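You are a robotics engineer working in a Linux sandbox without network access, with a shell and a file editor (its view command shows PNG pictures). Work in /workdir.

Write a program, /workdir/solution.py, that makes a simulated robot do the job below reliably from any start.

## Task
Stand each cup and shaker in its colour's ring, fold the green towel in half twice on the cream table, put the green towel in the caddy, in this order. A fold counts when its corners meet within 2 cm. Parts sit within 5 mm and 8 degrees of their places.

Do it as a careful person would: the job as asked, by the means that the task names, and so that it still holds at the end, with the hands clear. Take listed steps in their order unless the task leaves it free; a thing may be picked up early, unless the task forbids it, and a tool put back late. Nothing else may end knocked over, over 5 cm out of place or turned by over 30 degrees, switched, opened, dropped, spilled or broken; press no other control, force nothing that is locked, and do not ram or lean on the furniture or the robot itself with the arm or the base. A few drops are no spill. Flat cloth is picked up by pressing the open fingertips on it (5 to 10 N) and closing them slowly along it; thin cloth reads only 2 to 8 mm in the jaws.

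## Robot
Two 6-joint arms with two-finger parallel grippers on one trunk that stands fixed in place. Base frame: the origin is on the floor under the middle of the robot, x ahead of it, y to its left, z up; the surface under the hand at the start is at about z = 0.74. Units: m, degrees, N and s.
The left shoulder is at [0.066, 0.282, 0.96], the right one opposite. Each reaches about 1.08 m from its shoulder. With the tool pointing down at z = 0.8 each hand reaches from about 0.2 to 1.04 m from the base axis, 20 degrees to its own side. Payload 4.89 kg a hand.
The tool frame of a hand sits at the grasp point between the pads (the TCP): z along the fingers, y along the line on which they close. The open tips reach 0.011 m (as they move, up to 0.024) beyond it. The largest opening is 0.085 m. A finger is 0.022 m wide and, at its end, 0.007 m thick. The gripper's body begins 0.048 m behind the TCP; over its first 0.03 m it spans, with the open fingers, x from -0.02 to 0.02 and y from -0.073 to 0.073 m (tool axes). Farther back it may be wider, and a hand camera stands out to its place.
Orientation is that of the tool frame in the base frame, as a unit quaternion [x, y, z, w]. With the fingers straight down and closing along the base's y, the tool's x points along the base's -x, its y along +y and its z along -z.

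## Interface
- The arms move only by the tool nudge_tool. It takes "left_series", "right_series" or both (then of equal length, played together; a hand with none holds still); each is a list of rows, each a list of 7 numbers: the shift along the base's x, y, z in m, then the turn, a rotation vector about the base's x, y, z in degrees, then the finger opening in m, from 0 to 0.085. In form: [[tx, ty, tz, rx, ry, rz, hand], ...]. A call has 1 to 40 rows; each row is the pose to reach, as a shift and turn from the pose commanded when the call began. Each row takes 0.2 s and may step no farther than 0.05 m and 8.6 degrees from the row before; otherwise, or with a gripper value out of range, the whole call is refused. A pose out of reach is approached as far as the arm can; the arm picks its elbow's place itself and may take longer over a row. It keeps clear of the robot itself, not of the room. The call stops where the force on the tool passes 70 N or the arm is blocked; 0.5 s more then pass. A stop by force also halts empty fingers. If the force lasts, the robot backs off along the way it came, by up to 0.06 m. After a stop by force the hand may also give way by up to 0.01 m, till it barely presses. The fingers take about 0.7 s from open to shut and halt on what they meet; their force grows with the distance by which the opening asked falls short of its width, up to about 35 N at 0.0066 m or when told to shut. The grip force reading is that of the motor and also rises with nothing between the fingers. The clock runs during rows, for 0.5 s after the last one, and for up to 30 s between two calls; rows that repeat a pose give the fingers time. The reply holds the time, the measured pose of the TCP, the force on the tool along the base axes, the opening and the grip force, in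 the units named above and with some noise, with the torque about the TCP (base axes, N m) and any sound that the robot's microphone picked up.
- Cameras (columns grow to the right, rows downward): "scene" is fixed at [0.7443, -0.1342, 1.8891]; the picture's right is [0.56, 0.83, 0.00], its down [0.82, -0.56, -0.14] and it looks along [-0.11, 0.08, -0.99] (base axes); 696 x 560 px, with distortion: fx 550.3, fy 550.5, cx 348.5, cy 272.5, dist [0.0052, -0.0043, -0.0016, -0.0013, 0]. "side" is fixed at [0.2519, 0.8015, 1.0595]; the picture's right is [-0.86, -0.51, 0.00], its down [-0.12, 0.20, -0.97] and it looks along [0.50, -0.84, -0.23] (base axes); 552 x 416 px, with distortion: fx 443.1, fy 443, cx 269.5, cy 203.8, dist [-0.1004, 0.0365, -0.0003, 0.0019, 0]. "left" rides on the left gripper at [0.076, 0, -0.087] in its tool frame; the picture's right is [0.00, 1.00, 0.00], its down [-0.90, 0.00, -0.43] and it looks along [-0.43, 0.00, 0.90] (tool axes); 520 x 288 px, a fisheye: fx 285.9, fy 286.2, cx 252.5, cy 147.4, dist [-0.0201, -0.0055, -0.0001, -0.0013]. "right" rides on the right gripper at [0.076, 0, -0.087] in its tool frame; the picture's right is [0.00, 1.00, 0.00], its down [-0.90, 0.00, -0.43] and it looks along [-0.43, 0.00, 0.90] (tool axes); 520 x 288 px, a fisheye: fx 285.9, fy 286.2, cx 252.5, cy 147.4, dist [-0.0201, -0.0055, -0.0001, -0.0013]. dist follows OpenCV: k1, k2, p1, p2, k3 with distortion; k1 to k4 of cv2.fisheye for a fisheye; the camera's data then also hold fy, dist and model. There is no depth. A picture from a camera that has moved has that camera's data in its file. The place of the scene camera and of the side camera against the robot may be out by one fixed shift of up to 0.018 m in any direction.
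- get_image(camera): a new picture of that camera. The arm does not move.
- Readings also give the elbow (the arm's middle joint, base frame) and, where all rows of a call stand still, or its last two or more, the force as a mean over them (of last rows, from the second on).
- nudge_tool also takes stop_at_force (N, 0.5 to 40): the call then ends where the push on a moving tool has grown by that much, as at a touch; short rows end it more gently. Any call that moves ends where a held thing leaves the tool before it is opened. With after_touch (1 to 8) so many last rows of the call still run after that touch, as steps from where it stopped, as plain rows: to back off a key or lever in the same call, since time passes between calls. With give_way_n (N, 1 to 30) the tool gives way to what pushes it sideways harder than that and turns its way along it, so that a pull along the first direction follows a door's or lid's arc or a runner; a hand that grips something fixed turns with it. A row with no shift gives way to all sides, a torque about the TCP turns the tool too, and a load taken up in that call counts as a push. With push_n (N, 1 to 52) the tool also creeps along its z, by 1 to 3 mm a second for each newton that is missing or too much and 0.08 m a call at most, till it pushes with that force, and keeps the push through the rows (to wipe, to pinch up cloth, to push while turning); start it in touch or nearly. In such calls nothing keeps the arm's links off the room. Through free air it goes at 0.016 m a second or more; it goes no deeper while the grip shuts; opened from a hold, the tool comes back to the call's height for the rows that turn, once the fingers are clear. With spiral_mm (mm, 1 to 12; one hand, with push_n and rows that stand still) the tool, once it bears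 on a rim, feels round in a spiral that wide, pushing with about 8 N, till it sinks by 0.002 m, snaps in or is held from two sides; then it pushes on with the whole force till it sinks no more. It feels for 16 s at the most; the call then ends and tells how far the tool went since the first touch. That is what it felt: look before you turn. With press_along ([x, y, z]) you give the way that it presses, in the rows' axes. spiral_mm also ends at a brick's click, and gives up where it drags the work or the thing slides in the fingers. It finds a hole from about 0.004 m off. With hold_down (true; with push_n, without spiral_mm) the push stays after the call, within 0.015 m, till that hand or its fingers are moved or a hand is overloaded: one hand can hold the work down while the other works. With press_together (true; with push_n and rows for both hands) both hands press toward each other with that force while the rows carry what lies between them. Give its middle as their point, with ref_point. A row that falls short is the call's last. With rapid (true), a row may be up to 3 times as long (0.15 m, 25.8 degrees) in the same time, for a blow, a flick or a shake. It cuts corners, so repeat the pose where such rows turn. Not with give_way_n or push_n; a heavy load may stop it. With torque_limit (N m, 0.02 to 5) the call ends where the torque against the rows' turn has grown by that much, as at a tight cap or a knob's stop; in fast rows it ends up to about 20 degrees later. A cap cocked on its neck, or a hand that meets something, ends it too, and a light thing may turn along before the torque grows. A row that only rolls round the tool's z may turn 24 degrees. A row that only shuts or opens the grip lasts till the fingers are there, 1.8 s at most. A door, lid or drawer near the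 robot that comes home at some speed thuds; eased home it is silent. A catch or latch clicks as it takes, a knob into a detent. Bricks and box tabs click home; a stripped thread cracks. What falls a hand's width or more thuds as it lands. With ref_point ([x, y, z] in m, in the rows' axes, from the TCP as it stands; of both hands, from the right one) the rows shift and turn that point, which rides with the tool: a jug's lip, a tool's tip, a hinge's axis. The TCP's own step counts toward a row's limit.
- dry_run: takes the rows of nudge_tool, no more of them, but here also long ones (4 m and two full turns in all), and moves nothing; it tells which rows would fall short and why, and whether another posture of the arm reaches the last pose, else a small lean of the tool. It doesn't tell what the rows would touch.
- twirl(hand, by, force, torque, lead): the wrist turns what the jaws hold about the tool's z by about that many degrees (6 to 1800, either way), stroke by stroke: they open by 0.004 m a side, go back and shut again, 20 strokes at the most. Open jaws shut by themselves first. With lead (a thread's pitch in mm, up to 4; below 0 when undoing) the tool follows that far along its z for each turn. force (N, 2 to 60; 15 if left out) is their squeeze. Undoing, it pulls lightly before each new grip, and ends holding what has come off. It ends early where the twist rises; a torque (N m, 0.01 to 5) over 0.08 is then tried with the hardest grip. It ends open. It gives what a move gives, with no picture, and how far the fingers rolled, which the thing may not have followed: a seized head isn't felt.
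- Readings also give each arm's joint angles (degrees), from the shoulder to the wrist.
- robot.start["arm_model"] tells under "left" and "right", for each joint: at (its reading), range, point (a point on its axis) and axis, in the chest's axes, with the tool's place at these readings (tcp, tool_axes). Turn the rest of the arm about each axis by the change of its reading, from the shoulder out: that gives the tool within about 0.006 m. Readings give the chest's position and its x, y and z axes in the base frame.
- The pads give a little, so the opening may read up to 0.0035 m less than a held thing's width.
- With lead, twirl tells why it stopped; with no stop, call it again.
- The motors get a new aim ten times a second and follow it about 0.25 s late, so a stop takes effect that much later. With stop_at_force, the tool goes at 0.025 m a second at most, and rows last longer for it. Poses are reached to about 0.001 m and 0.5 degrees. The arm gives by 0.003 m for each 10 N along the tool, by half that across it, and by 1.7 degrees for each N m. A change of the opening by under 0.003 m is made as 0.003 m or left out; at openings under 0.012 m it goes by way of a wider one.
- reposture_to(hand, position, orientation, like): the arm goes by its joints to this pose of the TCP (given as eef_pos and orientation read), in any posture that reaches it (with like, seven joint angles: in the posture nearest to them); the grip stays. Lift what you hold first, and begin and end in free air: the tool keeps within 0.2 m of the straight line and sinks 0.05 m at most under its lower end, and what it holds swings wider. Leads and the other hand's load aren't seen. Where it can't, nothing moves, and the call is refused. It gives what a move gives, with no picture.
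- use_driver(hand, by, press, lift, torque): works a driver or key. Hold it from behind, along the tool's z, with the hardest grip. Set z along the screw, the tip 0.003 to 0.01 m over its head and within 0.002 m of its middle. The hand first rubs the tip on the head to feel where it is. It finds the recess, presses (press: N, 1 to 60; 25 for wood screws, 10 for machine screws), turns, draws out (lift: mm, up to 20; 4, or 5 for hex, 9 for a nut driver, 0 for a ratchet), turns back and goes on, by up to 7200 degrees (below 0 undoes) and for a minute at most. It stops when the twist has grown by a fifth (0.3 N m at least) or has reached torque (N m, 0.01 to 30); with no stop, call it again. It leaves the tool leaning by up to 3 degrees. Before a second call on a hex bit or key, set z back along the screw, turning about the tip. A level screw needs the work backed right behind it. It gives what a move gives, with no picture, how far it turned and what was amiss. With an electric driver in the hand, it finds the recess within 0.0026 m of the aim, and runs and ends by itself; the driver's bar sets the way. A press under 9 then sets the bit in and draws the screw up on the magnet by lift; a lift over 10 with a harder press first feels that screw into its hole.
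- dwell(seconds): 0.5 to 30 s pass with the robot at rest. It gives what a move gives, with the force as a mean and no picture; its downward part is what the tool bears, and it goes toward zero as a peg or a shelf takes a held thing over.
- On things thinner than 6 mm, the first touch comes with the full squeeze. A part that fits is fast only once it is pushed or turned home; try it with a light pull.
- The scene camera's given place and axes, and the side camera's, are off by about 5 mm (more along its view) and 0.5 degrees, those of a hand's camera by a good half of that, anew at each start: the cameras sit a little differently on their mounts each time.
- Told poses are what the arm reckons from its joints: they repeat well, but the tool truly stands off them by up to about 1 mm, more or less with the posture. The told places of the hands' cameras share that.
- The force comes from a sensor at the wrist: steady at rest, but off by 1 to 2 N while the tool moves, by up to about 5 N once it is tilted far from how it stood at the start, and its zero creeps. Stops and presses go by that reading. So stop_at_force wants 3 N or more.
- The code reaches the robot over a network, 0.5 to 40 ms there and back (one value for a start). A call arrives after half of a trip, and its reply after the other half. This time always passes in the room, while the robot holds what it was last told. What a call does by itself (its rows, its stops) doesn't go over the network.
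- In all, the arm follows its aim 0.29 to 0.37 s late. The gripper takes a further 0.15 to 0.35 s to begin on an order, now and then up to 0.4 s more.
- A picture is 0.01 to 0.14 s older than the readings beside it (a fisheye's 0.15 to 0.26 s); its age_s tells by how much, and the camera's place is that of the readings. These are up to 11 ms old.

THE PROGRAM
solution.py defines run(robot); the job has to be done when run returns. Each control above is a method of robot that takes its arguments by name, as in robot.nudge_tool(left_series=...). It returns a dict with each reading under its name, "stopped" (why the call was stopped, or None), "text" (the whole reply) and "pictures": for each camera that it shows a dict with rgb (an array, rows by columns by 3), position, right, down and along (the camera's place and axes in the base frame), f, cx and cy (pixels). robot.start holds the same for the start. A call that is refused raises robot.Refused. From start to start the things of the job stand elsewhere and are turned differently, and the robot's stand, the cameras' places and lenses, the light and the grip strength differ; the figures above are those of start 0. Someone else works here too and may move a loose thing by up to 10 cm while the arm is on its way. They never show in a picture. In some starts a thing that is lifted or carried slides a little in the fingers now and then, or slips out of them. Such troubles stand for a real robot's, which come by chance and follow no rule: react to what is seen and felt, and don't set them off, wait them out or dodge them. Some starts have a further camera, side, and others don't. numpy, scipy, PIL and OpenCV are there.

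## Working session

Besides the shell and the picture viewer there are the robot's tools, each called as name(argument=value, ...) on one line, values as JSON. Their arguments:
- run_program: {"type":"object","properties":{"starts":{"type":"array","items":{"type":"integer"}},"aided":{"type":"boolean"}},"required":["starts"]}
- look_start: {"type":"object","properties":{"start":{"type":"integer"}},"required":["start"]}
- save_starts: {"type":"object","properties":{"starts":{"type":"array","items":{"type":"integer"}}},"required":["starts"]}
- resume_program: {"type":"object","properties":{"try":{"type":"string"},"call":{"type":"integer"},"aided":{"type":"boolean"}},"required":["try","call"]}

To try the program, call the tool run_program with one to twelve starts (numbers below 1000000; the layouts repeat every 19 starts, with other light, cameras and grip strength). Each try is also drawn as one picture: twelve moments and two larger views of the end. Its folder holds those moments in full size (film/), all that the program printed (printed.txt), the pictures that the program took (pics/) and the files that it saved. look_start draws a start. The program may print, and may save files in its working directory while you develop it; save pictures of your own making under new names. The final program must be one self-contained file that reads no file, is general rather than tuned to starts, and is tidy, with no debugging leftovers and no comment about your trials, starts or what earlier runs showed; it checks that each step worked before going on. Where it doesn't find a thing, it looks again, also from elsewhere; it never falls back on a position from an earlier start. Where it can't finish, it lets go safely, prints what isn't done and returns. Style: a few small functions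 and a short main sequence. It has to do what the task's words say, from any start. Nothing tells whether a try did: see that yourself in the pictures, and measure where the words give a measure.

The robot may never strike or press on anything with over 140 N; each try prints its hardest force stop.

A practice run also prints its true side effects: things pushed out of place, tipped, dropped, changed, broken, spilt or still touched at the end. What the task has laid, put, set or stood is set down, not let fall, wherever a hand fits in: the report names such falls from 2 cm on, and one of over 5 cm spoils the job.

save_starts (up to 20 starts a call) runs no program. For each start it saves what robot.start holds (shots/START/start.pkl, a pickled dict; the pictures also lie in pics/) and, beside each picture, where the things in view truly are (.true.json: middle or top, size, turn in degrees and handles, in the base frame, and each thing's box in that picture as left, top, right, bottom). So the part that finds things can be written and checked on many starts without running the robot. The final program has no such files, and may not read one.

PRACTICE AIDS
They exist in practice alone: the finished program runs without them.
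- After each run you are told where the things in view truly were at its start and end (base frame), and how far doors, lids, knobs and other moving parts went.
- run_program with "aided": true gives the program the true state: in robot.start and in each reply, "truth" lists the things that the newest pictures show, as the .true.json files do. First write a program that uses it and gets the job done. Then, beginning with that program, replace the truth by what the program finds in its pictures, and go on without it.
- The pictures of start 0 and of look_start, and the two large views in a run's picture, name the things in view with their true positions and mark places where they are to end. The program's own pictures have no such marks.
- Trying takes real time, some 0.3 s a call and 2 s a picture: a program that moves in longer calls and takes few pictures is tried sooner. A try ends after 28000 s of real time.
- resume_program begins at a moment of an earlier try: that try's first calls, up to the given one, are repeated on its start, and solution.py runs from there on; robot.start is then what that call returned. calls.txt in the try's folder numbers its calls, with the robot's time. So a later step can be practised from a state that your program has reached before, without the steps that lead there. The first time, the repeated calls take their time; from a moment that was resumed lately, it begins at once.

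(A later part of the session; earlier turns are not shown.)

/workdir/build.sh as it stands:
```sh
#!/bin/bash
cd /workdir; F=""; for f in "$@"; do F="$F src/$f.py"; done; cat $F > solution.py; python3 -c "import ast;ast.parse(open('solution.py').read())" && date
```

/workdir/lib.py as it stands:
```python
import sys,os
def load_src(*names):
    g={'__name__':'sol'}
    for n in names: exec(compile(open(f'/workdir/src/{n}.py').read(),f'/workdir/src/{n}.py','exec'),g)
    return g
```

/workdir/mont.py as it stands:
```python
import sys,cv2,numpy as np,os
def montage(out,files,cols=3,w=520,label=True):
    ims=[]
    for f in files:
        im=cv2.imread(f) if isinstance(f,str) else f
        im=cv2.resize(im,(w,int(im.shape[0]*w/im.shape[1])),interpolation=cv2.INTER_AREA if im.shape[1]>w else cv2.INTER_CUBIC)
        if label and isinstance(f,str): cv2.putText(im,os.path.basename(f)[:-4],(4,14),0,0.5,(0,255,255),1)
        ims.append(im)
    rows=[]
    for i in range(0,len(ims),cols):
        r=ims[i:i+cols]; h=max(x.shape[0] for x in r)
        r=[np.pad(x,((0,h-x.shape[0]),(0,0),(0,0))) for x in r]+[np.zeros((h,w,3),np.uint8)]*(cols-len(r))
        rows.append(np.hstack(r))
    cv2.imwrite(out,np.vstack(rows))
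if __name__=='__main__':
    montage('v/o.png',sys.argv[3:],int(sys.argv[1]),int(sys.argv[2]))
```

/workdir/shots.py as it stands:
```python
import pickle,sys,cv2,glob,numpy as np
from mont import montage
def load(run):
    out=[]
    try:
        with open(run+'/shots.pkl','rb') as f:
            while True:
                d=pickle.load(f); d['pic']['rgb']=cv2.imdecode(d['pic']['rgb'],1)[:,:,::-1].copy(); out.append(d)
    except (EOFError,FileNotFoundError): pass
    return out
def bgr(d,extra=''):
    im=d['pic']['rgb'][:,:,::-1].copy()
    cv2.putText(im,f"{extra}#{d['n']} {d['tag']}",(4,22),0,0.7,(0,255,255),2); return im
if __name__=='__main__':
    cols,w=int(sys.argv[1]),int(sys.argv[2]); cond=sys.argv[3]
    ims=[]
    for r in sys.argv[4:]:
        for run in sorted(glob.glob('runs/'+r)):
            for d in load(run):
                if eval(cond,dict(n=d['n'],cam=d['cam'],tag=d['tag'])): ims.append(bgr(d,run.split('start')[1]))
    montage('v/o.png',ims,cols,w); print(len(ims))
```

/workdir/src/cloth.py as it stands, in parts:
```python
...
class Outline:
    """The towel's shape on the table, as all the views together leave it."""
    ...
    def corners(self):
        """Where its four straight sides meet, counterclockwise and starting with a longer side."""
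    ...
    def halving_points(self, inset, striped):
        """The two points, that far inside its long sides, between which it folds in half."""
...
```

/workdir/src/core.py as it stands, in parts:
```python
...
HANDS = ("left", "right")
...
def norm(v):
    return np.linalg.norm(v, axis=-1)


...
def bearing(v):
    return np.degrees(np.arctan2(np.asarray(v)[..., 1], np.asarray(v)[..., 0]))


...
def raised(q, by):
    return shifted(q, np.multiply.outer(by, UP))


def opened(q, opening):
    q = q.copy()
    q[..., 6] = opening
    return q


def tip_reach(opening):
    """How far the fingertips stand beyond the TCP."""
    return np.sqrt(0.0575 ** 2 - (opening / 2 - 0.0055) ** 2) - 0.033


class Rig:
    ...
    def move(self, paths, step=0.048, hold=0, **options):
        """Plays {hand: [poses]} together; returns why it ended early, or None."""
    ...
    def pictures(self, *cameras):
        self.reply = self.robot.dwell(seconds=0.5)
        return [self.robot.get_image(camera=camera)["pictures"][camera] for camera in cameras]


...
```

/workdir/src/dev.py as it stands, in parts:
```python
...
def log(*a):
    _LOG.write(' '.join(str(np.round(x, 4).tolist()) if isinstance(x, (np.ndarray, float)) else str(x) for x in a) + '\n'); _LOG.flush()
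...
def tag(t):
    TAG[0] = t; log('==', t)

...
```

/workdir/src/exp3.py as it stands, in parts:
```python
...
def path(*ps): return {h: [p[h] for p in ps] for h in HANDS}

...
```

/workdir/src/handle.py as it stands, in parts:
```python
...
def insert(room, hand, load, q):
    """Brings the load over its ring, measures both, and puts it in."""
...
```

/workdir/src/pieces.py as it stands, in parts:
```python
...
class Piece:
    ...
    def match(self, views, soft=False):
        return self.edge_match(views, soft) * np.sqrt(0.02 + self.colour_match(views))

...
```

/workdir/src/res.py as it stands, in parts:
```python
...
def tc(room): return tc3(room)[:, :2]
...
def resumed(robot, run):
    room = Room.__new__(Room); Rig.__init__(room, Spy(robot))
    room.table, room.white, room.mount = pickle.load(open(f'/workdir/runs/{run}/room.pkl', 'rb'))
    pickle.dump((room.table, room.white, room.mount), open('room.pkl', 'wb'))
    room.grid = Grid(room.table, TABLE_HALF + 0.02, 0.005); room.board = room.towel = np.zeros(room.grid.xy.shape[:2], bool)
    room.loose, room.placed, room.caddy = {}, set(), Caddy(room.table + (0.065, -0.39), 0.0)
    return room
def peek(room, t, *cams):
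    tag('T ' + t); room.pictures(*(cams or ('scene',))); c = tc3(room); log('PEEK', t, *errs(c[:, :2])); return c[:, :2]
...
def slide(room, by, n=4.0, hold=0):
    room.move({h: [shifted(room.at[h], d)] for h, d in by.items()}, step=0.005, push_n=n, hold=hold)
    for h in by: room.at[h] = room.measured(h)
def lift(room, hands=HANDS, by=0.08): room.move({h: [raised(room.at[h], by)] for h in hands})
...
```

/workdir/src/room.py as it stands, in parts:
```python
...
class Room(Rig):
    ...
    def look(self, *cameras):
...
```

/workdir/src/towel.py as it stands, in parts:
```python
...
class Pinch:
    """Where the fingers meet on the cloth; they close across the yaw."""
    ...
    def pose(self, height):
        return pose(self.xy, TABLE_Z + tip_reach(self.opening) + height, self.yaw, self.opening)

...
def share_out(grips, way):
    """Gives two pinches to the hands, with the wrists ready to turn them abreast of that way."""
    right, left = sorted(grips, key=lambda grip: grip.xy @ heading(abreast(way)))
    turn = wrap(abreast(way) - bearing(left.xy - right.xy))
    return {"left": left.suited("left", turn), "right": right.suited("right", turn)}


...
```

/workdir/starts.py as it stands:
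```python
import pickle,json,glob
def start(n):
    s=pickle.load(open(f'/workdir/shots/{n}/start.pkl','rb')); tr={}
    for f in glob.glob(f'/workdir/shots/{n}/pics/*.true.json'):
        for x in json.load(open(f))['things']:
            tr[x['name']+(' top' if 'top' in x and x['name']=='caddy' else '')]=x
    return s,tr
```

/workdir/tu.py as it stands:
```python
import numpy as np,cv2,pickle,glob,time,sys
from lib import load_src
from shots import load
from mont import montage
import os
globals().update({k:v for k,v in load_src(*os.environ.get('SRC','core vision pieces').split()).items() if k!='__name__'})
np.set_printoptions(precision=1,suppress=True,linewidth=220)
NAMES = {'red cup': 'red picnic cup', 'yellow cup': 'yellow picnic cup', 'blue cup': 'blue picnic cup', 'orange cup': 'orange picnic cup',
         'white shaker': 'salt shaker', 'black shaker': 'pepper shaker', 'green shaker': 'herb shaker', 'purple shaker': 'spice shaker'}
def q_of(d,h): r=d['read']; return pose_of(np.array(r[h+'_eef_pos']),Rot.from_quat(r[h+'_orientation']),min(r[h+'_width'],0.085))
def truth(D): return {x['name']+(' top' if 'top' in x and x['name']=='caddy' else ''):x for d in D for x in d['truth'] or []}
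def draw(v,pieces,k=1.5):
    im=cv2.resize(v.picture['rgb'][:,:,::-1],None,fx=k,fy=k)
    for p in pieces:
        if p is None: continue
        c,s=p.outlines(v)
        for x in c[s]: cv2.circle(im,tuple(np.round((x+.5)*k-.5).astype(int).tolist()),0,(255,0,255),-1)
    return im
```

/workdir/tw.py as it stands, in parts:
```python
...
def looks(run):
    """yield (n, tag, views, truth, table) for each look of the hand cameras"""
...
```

View /workdir/v/o.png

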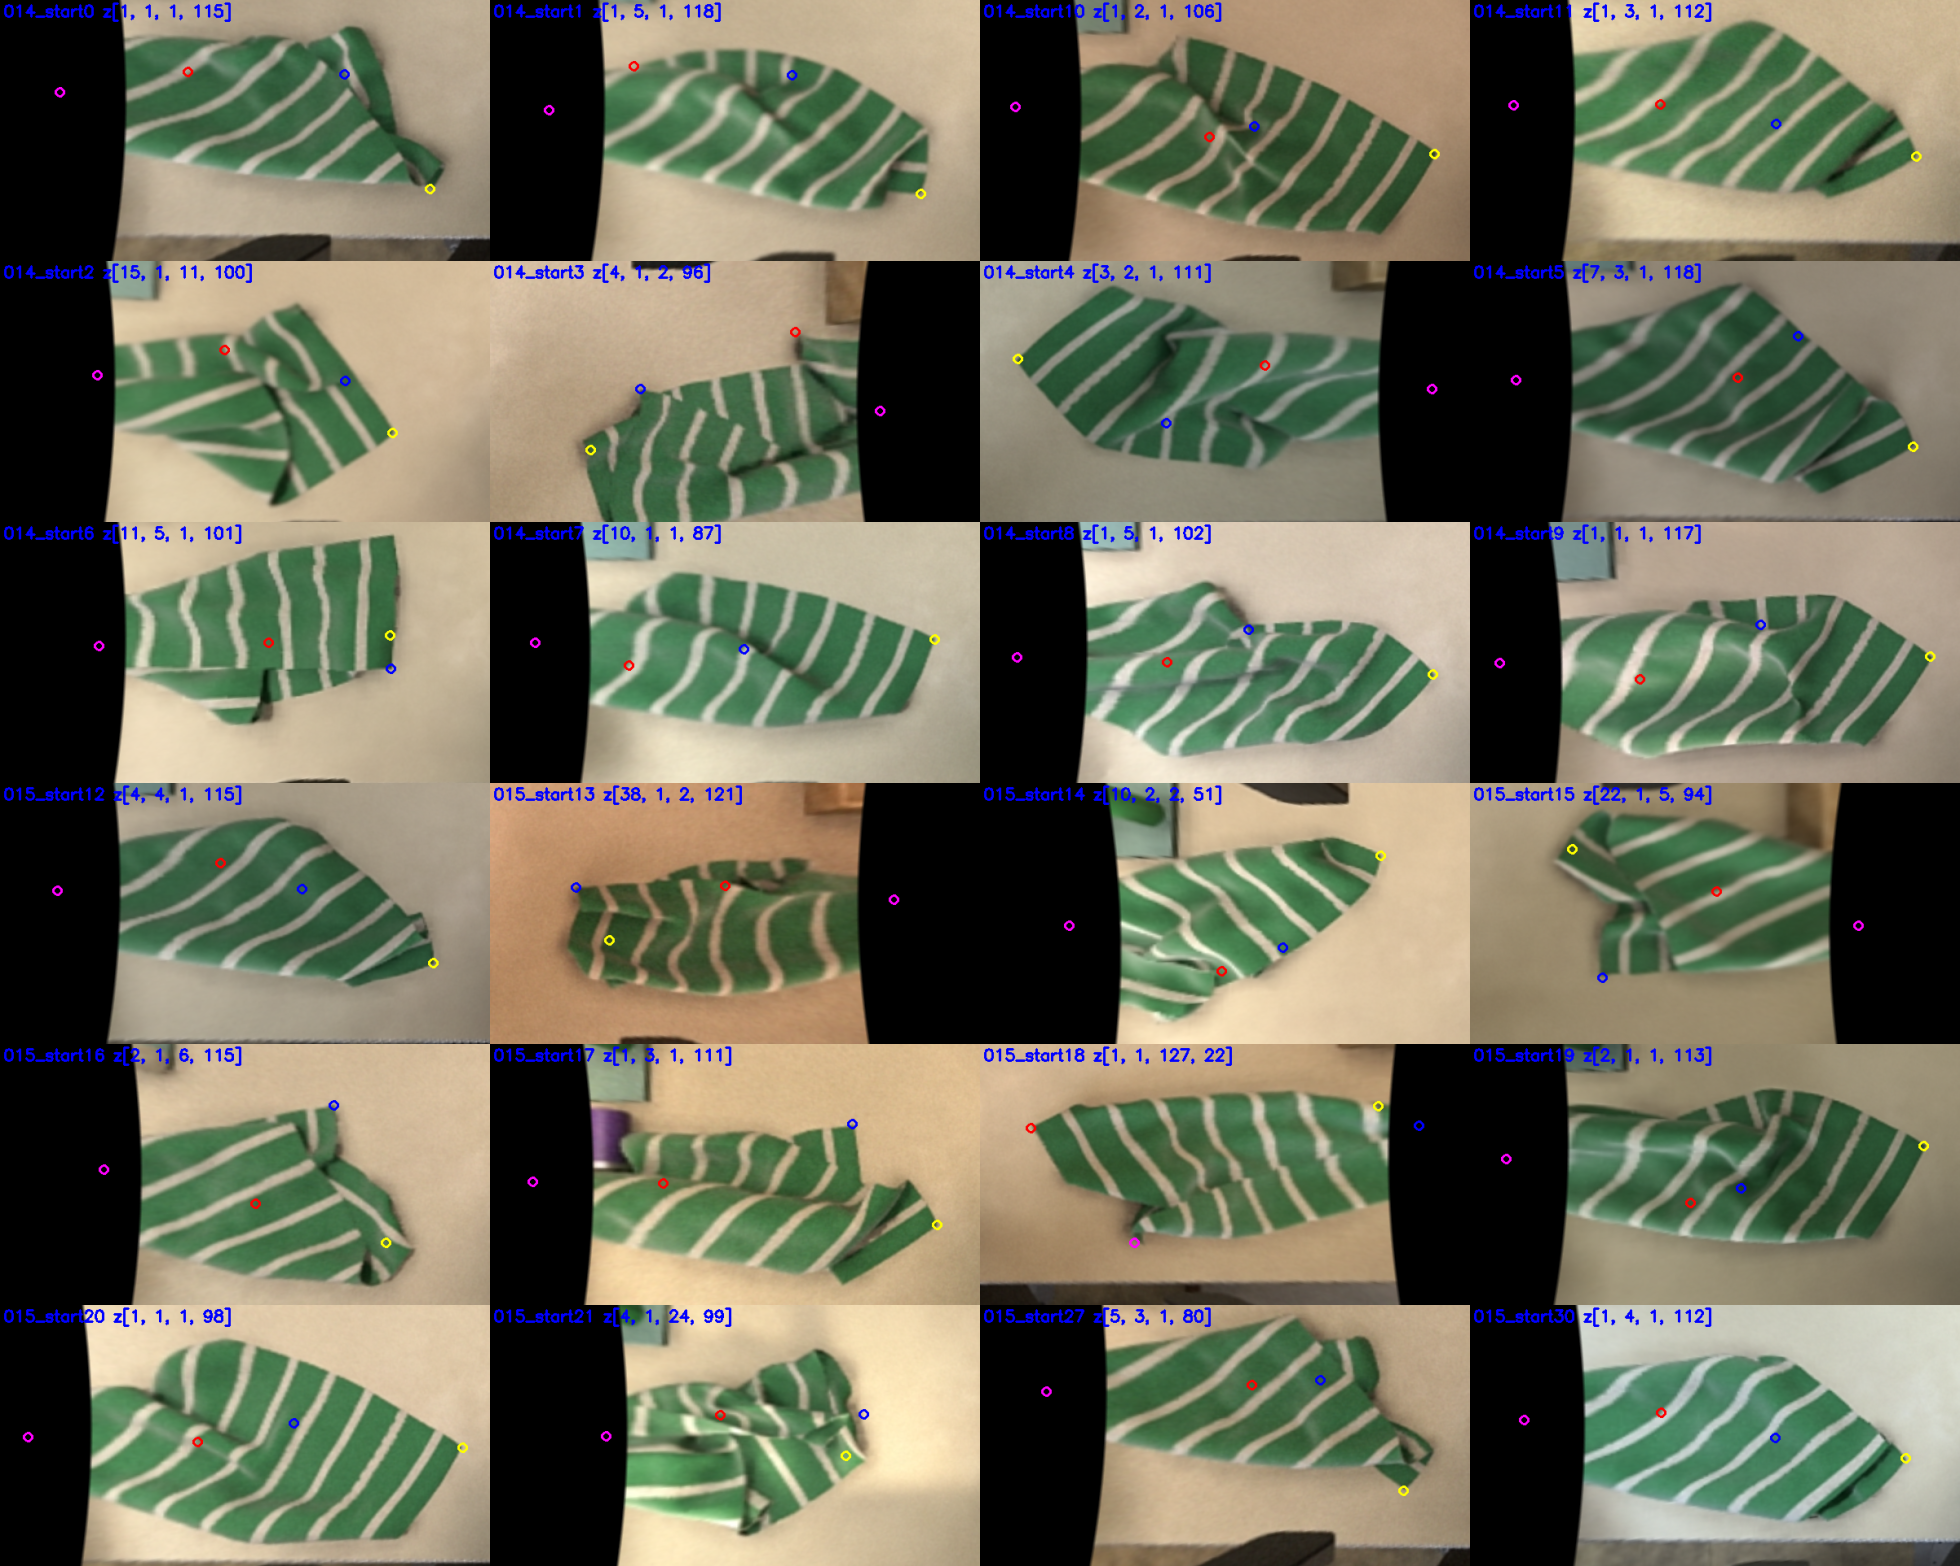

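```bash
cd /workdir; cat > t_pin.py <<'E'
import re,glob,sys,ast,numpy as np,collections
R=collections.defaultdict(list)
for f in sorted(sum((glob.glob('runs/'+g+'/log.txt') for g in sys.argv[1:]),[])):
    c=None; prev={}; tag=''; count=collections.Counter()
    for l in open(f):
        if l.startswith('== '): tag=l.split()[1]
        m=re.search(r'pic \w+ .*?(\[\[.*\]\])',l)
        if m: c=np.array(ast.literal_eval(m.group(1)))
        if l.startswith('#') and 'nudge' in l:
            for h,p,F,w in re.findall(r'\| ([lr]) (\[.*?\]) F(\[.*?\]) w(-?[\d.]+)',l):
                p=np.array(ast.literal_eval(p)); w=float(w); F=ast.literal_eval(F)
                if h in prev and prev[h]>0.025 and w<0.016 and p[2]<0.78 and c is not None and tag.endswith('pinch'):
                    d=np.linalg.norm(c[:,:2]-p[:2],axis=1); k=d.argmin()
                    if d[k]<0.035 and c[k,2]<0.7425: R[(k,round(prev[h],2))].append(f"{w*1e3:.1f}{'*' if count[k] else ''}{'!' if F[2]>15 else ''}({d[k]*1e3:.0f})"); count[k]+=1
                prev[h]=w
for k in sorted(R): print(k,' '.join(sorted(R[k],key=lambda s:float(re.match(r'-?[\d.]+',s).group()))))
E
python3 t_pin.py '014_*' '015_*' '013_*'
```

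```text
(np.int64(0), 0.03) 8.0(29)
(np.int64(0), 0.04) 2.3(23) 2.3*(10) 2.3(21)
(np.int64(0), 0.05) 0.0*(17) 2.3(17) 2.3*(18) 2.4(11) 2.4(19) 2.4(19) 2.7(24) 2.7(21) 2.7(18) 2.8(17) 3.1*(18) 3.2(17) 3.2*(18) 3.6(19) 3.6(16) 4.1*(15) 4.4*(19) 7.6*(8) 9.9(26) 10.5(20)
(np.int64(0), 0.06) 1.5*(25) 2.4*(25) 3.2(25) 3.2*(30) 3.8(28) 4.9(27) 12.7(16)
(np.int64(0), 0.07) 0.0*(17)
(np.int64(0), 0.08) 2.0*(19)
(np.int64(1), 0.04) 0.0*(11) 0.0*(30) 0.0(13) 0.0*(24) 1.2*(8) 1.6*(15) 2.1*(19) 8.4*(23)
(np.int64(1), 0.05) 0.0*(9) 0.0*(20) 1.3*(31) 1.9(19) 2.0*(19) 2.3*(29) 2.4(16) 2.4*(18) 2.4*(18) 2.7(16) 2.7*(10) 2.7*(8) 2.8*(13) 2.8*(17) 3.2*(29) 3.3(13) 3.8*(24) 5.4*(21)
(np.int64(1), 0.06) 2.0(24) 2.0(27) 2.1(28) 2.3(28) 2.3(8) 2.4(14) 2.4(24) 2.5*(17) 2.5(25) 2.7(31) 2.8(25) 2.8(24) 2.9(26) 2.9(25) 2.9(26) 3.2*(29) 3.2(10) 3.2*(27) 3.2(4) 4.0(33) 4.0(29) 4.0*(34) 5.2*(12) 5.2(28) 8.0*(12) 11.6*(25)
(np.int64(1), 0.07) 1.4*(21)
(np.int64(1), 0.08) 0.0*(9)
(np.int64(2), 0.04) 1.9*(11) 2.1(14) 2.1(12) 2.3*(21) 2.4(8)
(np.int64(2), 0.05) 2.0(21) 2.3(18) 2.3*(18) 2.4(17) 2.4*(16) 2.4(19) 2.7*(20) 2.9(27) 2.9*(16) 3.2(17) 3.6*(21) 3.7(22) 10.8(18)
(np.int64(2), 0.06) 2.4(29) 2.9(27) 2.9(28) 3.6*(28) 3.6*(26) 3.6(24) 3.6(25) 3.9(25) 4.0(24) 4.0*(25) 4.0(24) 4.3(27) 4.3*(24) 6.7*(33) 7.2*(25) 7.6*(34) 8.8*(17)
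(np.int64(3), 0.04) 0.0*(12) 0.0*(20) 0.0*(12) 0.0(17) 0.0*(13) 0.0*(13) 0.0*(12) 1.2*(11) 1.9*(8) 2.4*(32) 6.3*(29)
(np.int64(3), 0.05) 0.0*(16) 0.0*(18) 0.0*(13) 2.1*(18) 2.2*(25) 2.4*(19) 2.4*(19) 2.4*(18) 2.4*(17) 2.4*(13) 2.4*(20) 2.5*!(21) 2.7*(14) 2.7*(17) 2.9*(19) 2.9*(13) 3.1*(22) 3.1*(18) 3.2*(8) 3.2*(33) 3.6*(13) 4.4*(8) 4.8*(20)
(np.int64(3), 0.06) 0.0(24) 0.0(25) 1.1*(25) 2.0(28) 2.0(26) 2.3(25) 2.3(26) 2.3(26) 2.4(25) 2.4(27) 2.4(29) 2.4(29) 2.4*(29) 2.4(25) 2.4*(25) 2.4*(27) 2.6(26) 2.7*(28) 2.7(27) 2.7(27) 2.7*(27) 2.7(25) 2.7(25) 2.7(27) 2.8(27) 2.8(28) 2.8(27) 2.8*(26) 2.9(25) 2.9*(26) 2.9(25) 2.9*(27) 2.9(25) 2.9(27) 3.1(29) 3.2(27) 3.2(27) 4.0(28) 4.0(25) 4.0*(17) 4.1*(23) 4.1*(27) 4.4*(26) 4.4*(25) 4.6(29) 5.2*(26) 10.4*(23) 10.8*(28) 10.9*(25) 10.9*(26) 12.7*(30)
(np.int64(3), 0.07) 1.1*(13) 2.3*(24) 2.4*(25) 2.7*(16)
(np.int64(3), 0.08) 2.0*(25)
```

```bash
cd /workdir; cat > src/p3.py <<'E'
def staged(room, pinches, name):
    room.move({h: [opened(raised(room.at[h], 0.01), p.opening), p.pose(0.04)] for h, p in pinches.items()})
    room.move({h: [p.pose(0.001)] for h, p in pinches.items()}, step=0.012)
    slide(room, {h: np.zeros(2) for h in pinches}, 6, 4)
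    w0 = next(iter(pinches.values())).opening; base = {h: room.at[h] for h in pinches}
    def at(h, w): return opened(raised(base[h], tip_reach(w) - tip_reach(w0)), w)
    ws = np.linspace(w0, 0, 7)
    for i in (1, 3, 5):
        room.move({h: [at(h, ws[i]), at(h, ws[i + 1])] for h in pinches})
        if i < 5: tag(f'T {name} {ws[i + 1]:.3f}'); room.pictures(*pinches)
    room.move({h: [raised(room.at[h], 0.05)] for h in pinches}, step=0.02); peek(room, name + ' up', *pinches)
    room.move({h: [at(h, 0)] for h in pinches}, step=0.02)
    room.move({h: [at(h, w) for w in ws[::-2]] for h in pinches})
def run(robot):
    room = resumed(robot, '015_start18'); o = Outline(room.look(*HANDS), room.table); c = tc(room)
    a, b = o.halving_points(0.018, True); log('HALF', a, b, 'true', (c[0] + c[1]) / 2, (c[2] + c[3]) / 2)
    room.move({h: [p.pose(0.14)] for h, p in share_out([Pinch(a, bearing(b - a)), Pinch(b, bearing(a - b))], 315).items()})
    for w in (0.082, 0.068, 0.054):
        staged(room, share_out([Pinch(a, bearing(b - a), w), Pinch(b, bearing(a - b), w)], 315), f'w{w}')
    lift(room); peek(room, 'end')
E
./build.sh core vision pieces caddy move plan room handle cloth towel dev res p3
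```

```text
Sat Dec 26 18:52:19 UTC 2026
```

resume_program(try="016_start18", call=113, aided=true)

```text
start 18: the program ran to its end; ended at 252 s after 61 calls; force stops 0; side effects: none; picture: runs/018_start18/film.png
truly, at the start (base frame, m): red picnic cup middle [0.792, 0.348, 0.783], turned -86.0 degrees; yellow picnic cup middle [0.622, 0.336, 0.783], turned -86.0 degrees; blue picnic cup middle [0.877, 0.354, 0.783], turned -86.0 degrees; orange picnic cup middle [0.714, 0.37, 0.783], turned 17.0 degrees; salt shaker middle [0.885, 0.179, 0.756], turned 6.0 degrees; pepper shaker middle [0.853, 0.285, 0.784], turned -85.0 degrees; herb shaker middle [0.603, 0.238, 0.784], turned -141.0 degrees; spice shaker middle [0.775, 0.257, 0.784], turned 176.0 degrees; green towel middle [0.729, -0.004, 0.762], its own corners [[0.798, 0.04, 0.766], [0.796, -0.101, 0.743], [0.74, -0.066, 0.791], [0.713, 0.144, 0.741]], 23% lying open; cream table top [0.639, -0.089, 0.74], turned 90.0 degrees; caddy top [0.642, -0.479, 0.746], turned -90.0 degrees; cup board middle [0.753, 0.305, 0.744], turned -86.0 degrees; caddy middle [0.704, -0.479, 0.758], turned -90.0 degrees; green outlet valve middle [0.689, 0.615, 0.757], turned -90.0 degrees; chrome valve cover middle [0.759, 0.615, 0.759], turned -90.0 degrees
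truly, at the end (base frame, m): red picnic cup middle [0.792, 0.348, 0.783], turned -86.0 degrees; yellow picnic cup middle [0.622, 0.336, 0.783], turned -86.0 degrees; blue picnic cup middle [0.877, 0.354, 0.783], turned -86.0 degrees; orange picnic cup middle [0.714, 0.37, 0.783], turned 17.0 degrees; salt shaker middle [0.885, 0.179, 0.756], turned 6.0 degrees; pepper shaker middle [0.853, 0.285, 0.784], turned -85.0 degrees; herb shaker middle [0.603, 0.238, 0.784], turned -141.0 degrees; spice shaker middle [0.775, 0.257, 0.784], turned 176.0 degrees; green towel middle [0.587, -0.039, 0.746], its own corners [[0.772, 0.145, 0.766], [0.706, -0.224, 0.741], [0.412, -0.267, 0.746], [0.478, 0.156, 0.741]], 61% lying open; cream table top [0.639, -0.089, 0.74], turned 90.0 degrees; caddy top [0.642, -0.479, 0.746], turned -90.0 degrees; cup board middle [0.753, 0.305, 0.744], turned -86.0 degrees; caddy middle [0.704, -0.479, 0.758], turned -90.0 degrees
```

```bash
cd /workdir; grep -v "pic\|dwell\|^==" runs/018_start18/log.txt | cut -c1-200 | head -42; cat > t_crop.py <<'E'
from tu import *
ims=[]
x0,y0,x1,y1=eval(os.environ.get('BOX','(100,20,420,230)'))
for r in sys.argv[4:]:
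  for run in sorted(glob.glob('runs/'+r)):
    D=[d for d in load(run) if eval(sys.argv[3],dict(n=d['n'],cam=d['cam'],tag=d['tag']))]
    if os.environ.get('BYCAM'): D.sort(key=lambda d:d['cam'])
    for d in D:
        im=cv2.resize(d['pic']['rgb'][y0:y1,x0:x1,::-1],None,fx=2,fy=2,interpolation=cv2.INTER_CUBIC)
        cv2.putText(im,f"{run.split('start')[1]}#{d['n']} {d['cam'][0]} {d['tag'][-24:]}",(4,24),0,0.8,(0,255,255),2); ims.append(im)
montage('v/o.png',ims,int(sys.argv[1]),int(sys.argv[2])); print(len(ims))
E
BYCAM=1 python3 t_crop.py 3 560 "tag.startswith('T w')" 018_start18
```

```text
HALF [0.4374, -0.1968] [0.7113, 0.1199] true [0.738, -0.03] [0.408, -0.0375]
#4 nudge t=193.3 real=12   | l [0.7114, 0.12, 0.9013] F[-0.4, -0.2, -0.1] w0.0504 | r [0.4362, -0.1971, 0.9016] F[-0.3, 0.0, 0.3] w0.0511
#5 nudge t=194.7 real=14   | l [0.7118, 0.12, 0.7928] F[-0.2, -0.4, 0.2] w0.0823 | r [0.4384, -0.1962, 0.7926] F[-0.1, -0.4, 0.9] w0.0823
#6 nudge t=196.1 real=18   | l [0.7109, 0.1201, 0.7533] F[-0.4, 0.8, 3.0] w0.0829 | r [0.4377, -0.1969, 0.7532] F[-0.9, -0.5, 3.5] w0.0829
#7 nudge t=197.7 real=25 {'push_n': 6}  | l [0.7111, 0.12, 0.753] F[-1.5, 0.4, 6.4] w0.0833 | r [0.4376, -0.1969, 0.753] F[-1.0, -0.5, 6.1] w0.0829
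#8 nudge t=199.3 real=31   | l [0.7115, 0.1197, 0.7618] F[0.2, -0.4, 6.9] w0.0536 | r [0.4372, -0.1966, 0.7618] F[-0.7, -0.7, 6.4] w0.0532
#12 nudge t=202.0 real=44   | l [0.7113, 0.1192, 0.7653] F[0.7, -1.3, 8.4] w0.0262 | r [0.4369, -0.197, 0.765] F[-0.1, 0.0, 3.2] w0.0269
#16 nudge t=205.6 real=63   | l [0.7113, 0.1195, 0.7657] F[-0.4, -1.8, 8.6] w0.0024 | r [0.4372, -0.1969, 0.7653] F[-0.2, -0.2, 7.9] w0.0032
#17 nudge t=206.8 real=69   | l [0.7106, 0.1199, 0.8119] F[-0.8, -0.5, -1.0] w0.0024 | r [0.437, -0.1968, 0.8131] F[0.0, 0.2, -0.4] w0.0032
PEEK w0.082 up [-46.0, -12.0, -52.0, -25.0] [-11.0, -93.0]
#21 nudge t=209.2 real=86   | l [0.7114, 0.1199, 0.7672] F[-1.3, 0.1, 4.2] w0.0024 | r [0.4369, -0.1973, 0.7655] F[-0.5, 0.1, 3.4] w0.0032
#22 nudge t=211.0 real=94   | l [0.7113, 0.12, 0.7537] F[-1.2, 0.2, 1.4] w0.0829 | r [0.4374, -0.1976, 0.7535] F[0.1, -0.1, 1.4] w0.0823
#23 nudge t=212.6 real=99   | l [0.7112, 0.1203, 0.7967] F[-0.9, -0.3, -0.2] w0.0679 | r [0.4376, -0.1963, 0.7969] F[-0.1, 0.2, 0.0] w0.0683
#24 nudge t=214.0 real=101   | l [0.7113, 0.1203, 0.7581] F[-0.6, -0.4, 2.6] w0.0679 | r [0.4378, -0.1964, 0.7579] F[0.1, 0.1, 0.9] w0.0683
#25 nudge t=215.6 real=107 {'push_n': 6}  | l [0.7112, 0.1203, 0.7578] F[-1.1, -0.3, 5.3] w0.0683 | r [0.4379, -0.1963, 0.7572] F[-0.4, -0.3, 5.1] w0.0689
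#26 nudge t=216.6 real=110   | l [0.7112, 0.1207, 0.7628] F[-0.7, 0.2, 6.7] w0.0458 | r [0.4379, -0.1966, 0.7624] F[0.5, 0.4, 5.4] w0.0465
#30 nudge t=219.3 real=120   | l [0.7123, 0.1203, 0.7653] F[-1.7, 0.6, 5.6] w0.0224 | r [0.4381, -0.1962, 0.765] F[0.4, -1.2, 6.0] w0.0224
#34 nudge t=226.8 real=147   | l [0.7112, 0.1203, 0.7655] F[-1.3, 0.3, 6.9] w0.0032 | r [0.438, -0.1964, 0.7652] F[0.9, 0.3, 7.3] w0.0032
#35 nudge t=228.0 real=153   | l [0.7111, 0.1206, 0.8119] F[-0.7, -0.4, -0.9] w0.0032 | r [0.4374, -0.1965, 0.8123] F[0.3, 0.3, -0.7] w0.0032
PEEK w0.068 up [-69.0, -28.0, -56.0, -66.0] [-39.0, -122.0]
#39 nudge t=230.4 real=165   | l [0.7111, 0.1198, 0.7657] F[-0.9, -0.7, 2.3] w0.0032 | r [0.4382, -0.1965, 0.7656] F[-0.9, 0.2, 3.7] w0.0032
#40 nudge t=232.2 real=173   | l [0.7114, 0.1202, 0.7578] F[-0.7, 0.3, 0.5] w0.0679 | r [0.438, -0.1962, 0.7575] F[-0.4, 0.0, 3.5] w0.0683
#41 nudge t=233.8 real=178   | l [0.7113, 0.12, 0.8001] F[0.0, -0.1, -0.1] w0.0539 | r [0.4375, -0.1974, 0.7999] F[0.0, 0.3, 0.0] w0.0539
#42 nudge t=235.2 real=181   | l [0.7115, 0.1201, 0.7614] F[-0.1, 0.0, 0.3] w0.0539 | r [0.4369, -0.1967, 0.7617] F[-0.2, -0.1, 0.5] w0.0542
#43 nudge t=236.8 real=186 {'push_n': 6}  | l [0.712, 0.1196, 0.7609] F[-1.3, -0.5, 6.3] w0.0542 | r [0.4375, -0.197, 0.761] F[-0.7, -0.4, 5.7] w0.0542
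#44 nudge t=238.4 real=191   | l [0.7121, 0.1199, 0.7641] F[0.4, 1.0, 6.6] w0.0343 | r [0.438, -0.1964, 0.7639] F[0.4, -1.0, 5.2] w0.0367
#48 nudge t=241.1 real=202   | l [0.712, 0.1205, 0.7653] F[-1.7, 0.9, 6.7] w0.0168 | r [0.4382, -0.1963, 0.7652] F[1.4, -1.1, 6.5] w0.0175
#52 nudge t=244.3 real=216   | l [0.7117, 0.1205, 0.7654] F[-1.5, 1.1, 6.0] w0.0038 | r [0.4379, -0.1963, 0.7653] F[0.8, 0.5, 5.2] w0.0028
#53 nudge t=245.5 real=221   | l [0.7112, 0.1202, 0.8112] F[-0.1, -1.0, 0.0] w0.0038 | r [0.4368, -0.1963, 0.8126] F[-0.3, 0.0, 0.1] w0.0024
PEEK w0.054 up [-101.0, -14.0, -55.0, -45.0] [-35.0, -132.0]
#57 nudge t=247.8 real=233   | l [0.7127, 0.1194, 0.7664] F[-1.1, -0.8, 5.6] w0.0038 | r [0.4375, -0.1973, 0.7659] F[-1.5, 0.8, 7.1] w0.0024
#58 nudge t=249.7 real=240   | l [0.7123, 0.1197, 0.7619] F[-0.3, -0.1, 0.6] w0.0539 | r [0.438, -0.1971, 0.7618] F[-0.3, 0.5, 2.9] w0.0542
#59 nudge t=250.7 real=244   | l [0.7123, 0.12, 0.8412] F[0.0, -0.4, -1.2] w0.0539 | r [0.4377, -0.197, 0.8414] F[0.0, 0.0, -0.1] w0.0542
PEEK end [-97.0, -31.0, -44.0, -34.0] [-28.0, -132.0]
18
```

View /workdir/v/o.png

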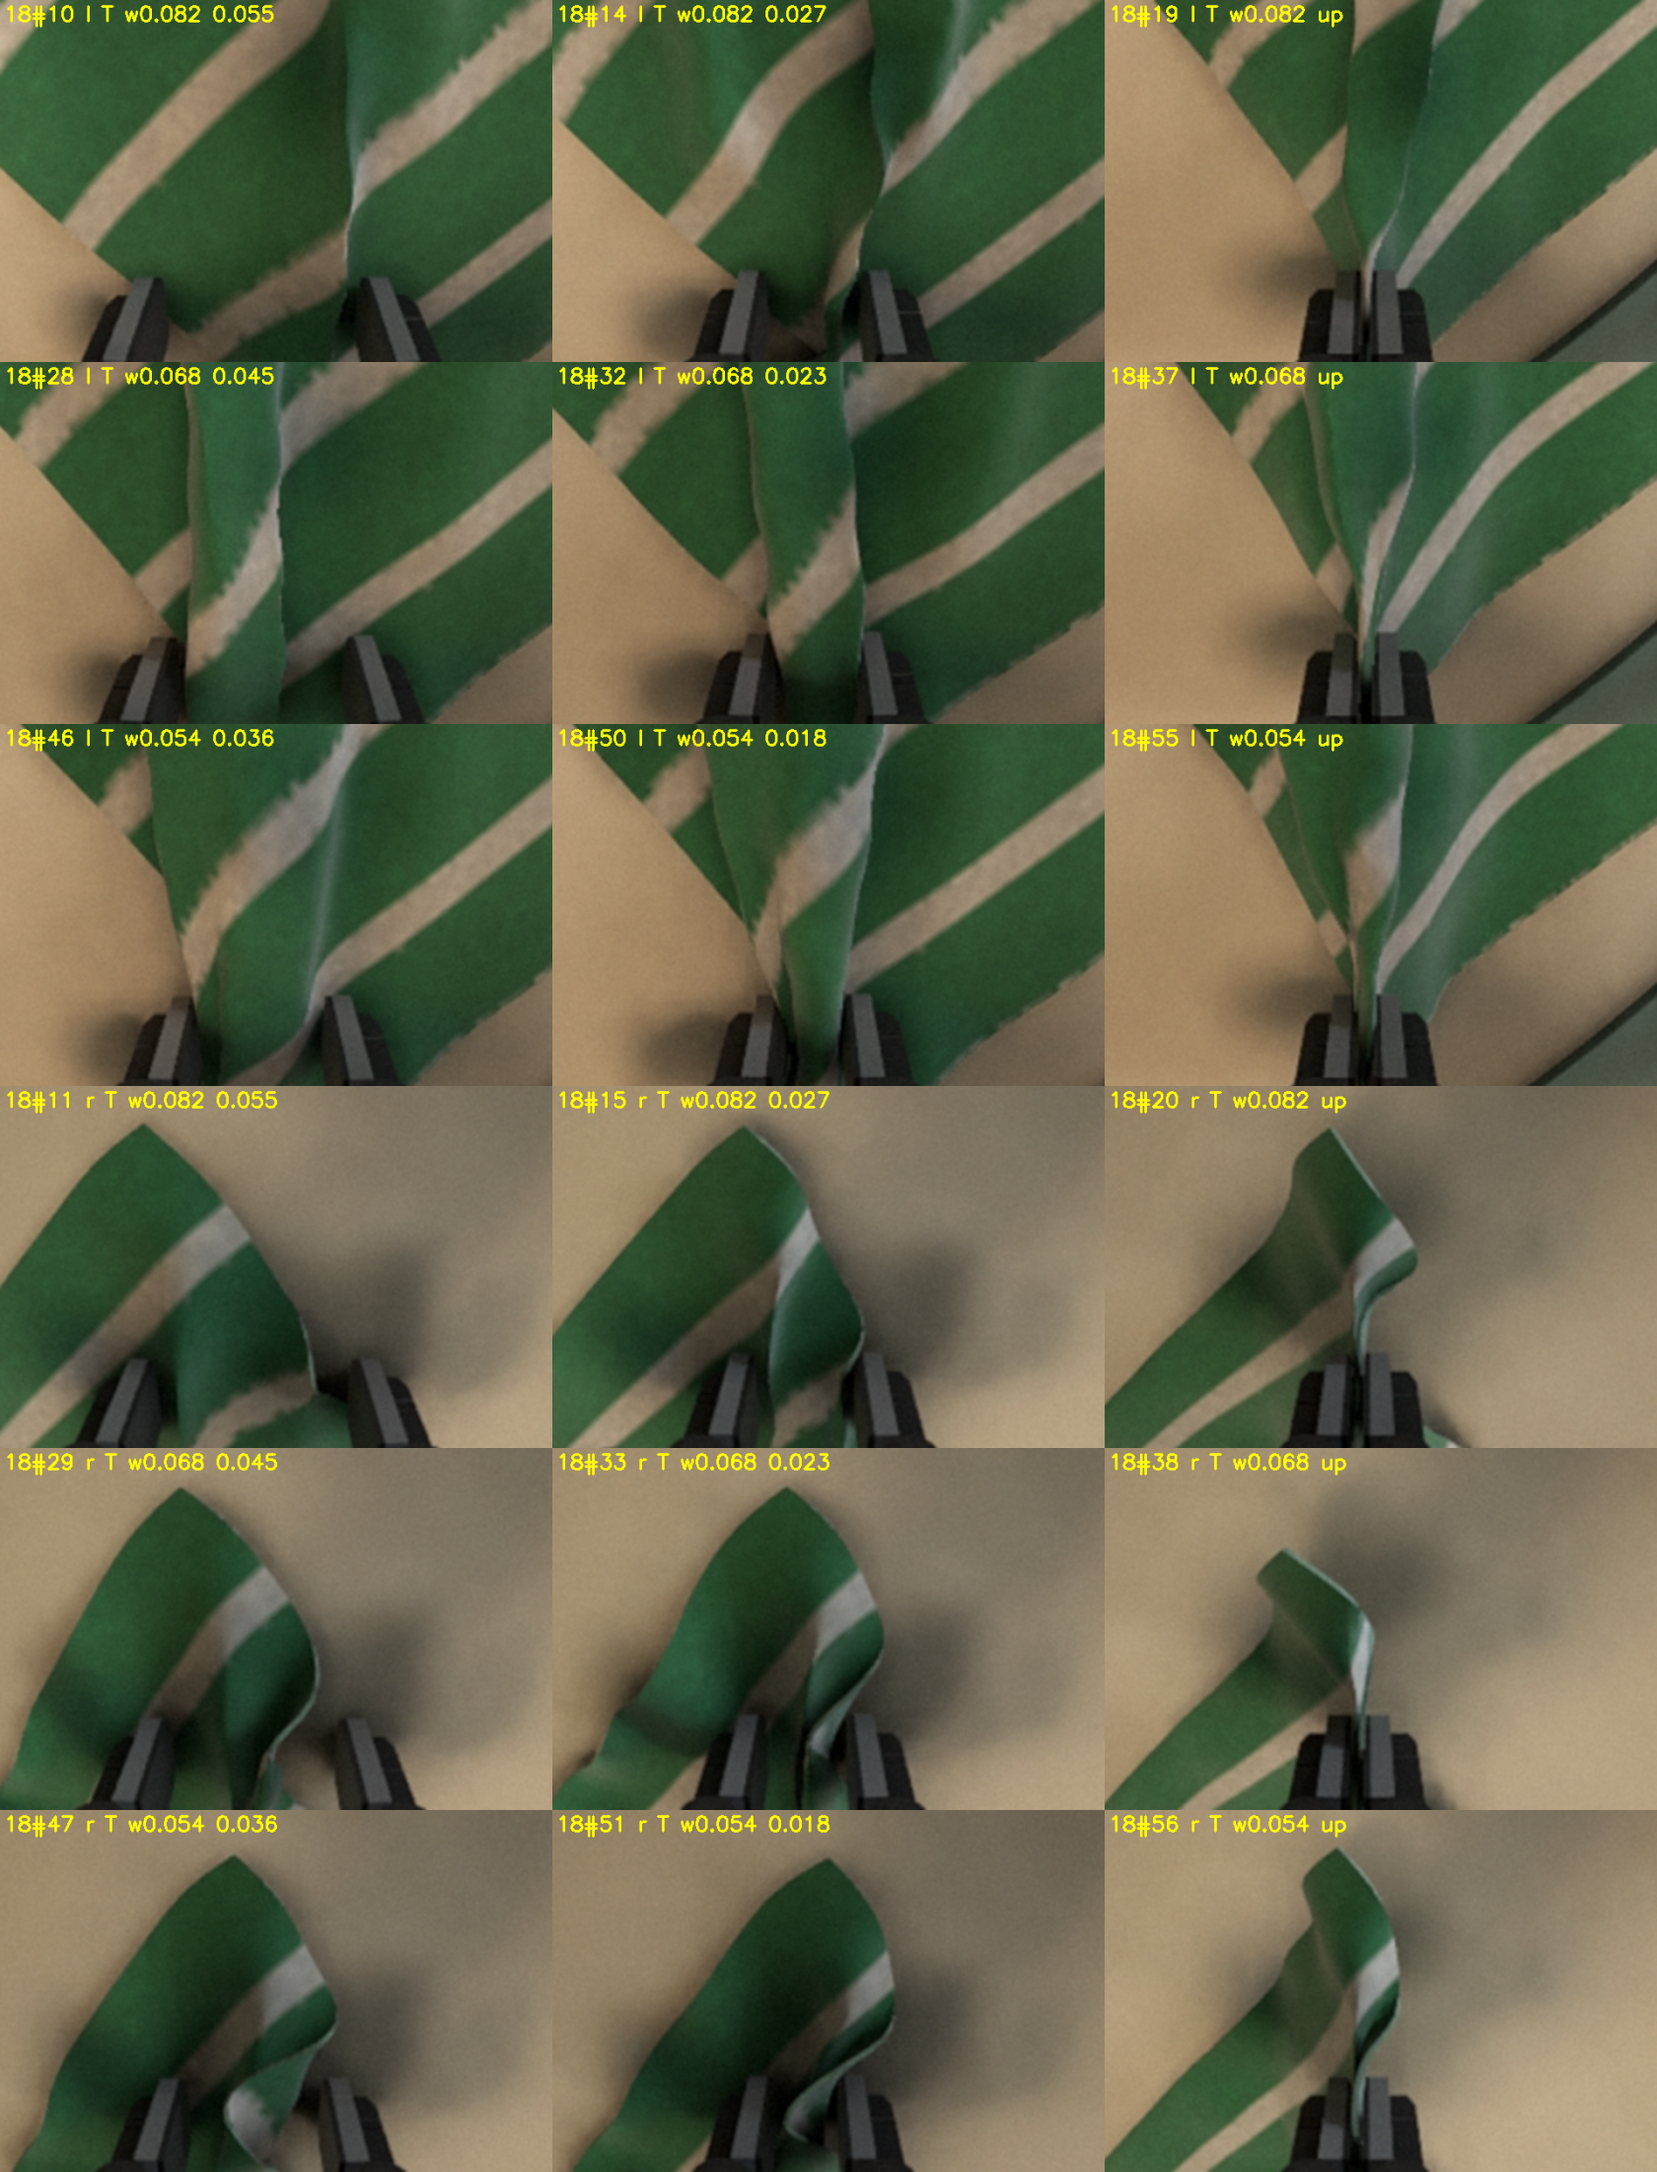

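```bash
cd /workdir; cat > /tmp/d.py <<'E'
import sys; sys.path.insert(0,'/workdir')
import os; os.chdir('/workdir')
from tw import *
np.set_printoptions(precision=3)
ims=[]
for r in ('016_start18','018_start18'):
  for n,tag,cams,views,tr,T in looks('runs/'+r):
    if (r,n) in (('016_start18',30),('018_start18',3)):
        V=views(); o=Outline(V,T); print(r,o.area,o.corners(),o.halving_points(0.018,True),[v.picture['position'] for v in V])
        ims.append(cv2.cvtColor((o.mask*120+o.green*130).astype(np.uint8),cv2.COLOR_GRAY2BGR))
montage('v/o.png',ims,2,620)
E
python3 /tmp/d.py; head -4 runs/018_start18/log.txt | cut -c1-200
```

```text
016_start18 0.15975999999999999 [[ 0.412 -0.173]
 [ 0.413 -0.276]
 [ 0.743 -0.263]
 [ 0.735  0.538]] [[ 0.414 -0.201]
 [ 0.738  0.114]] [array([0.573, 0.215, 1.151]), array([ 0.57 , -0.283,  1.153])]
018_start18 0.159984 [[ 0.411 -0.119]
 [ 0.414 -0.276]
 [ 0.743 -0.263]
 [ 0.734  0.498]] [[ 0.437 -0.197]
 [ 0.711  0.12 ]] [array([0.573, 0.215, 1.152]), array([ 0.57 , -0.283,  1.153])]
#1 dwell t=188.1 real=2 {'seconds': 0.5}  | l [0.5725, 0.1357, 1.0601] F[0.0, 0.2, -0.3] w0.0851 | r [0.5735, -0.2036, 1.0606] F[0.4, -0.2, 0.2] w0.0851
#2 pic left 
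#3 pic right 
HALF [0.4374, -0.1968] [0.7113, 0.1199] true [0.738, -0.03] [0.408, -0.0375]
```

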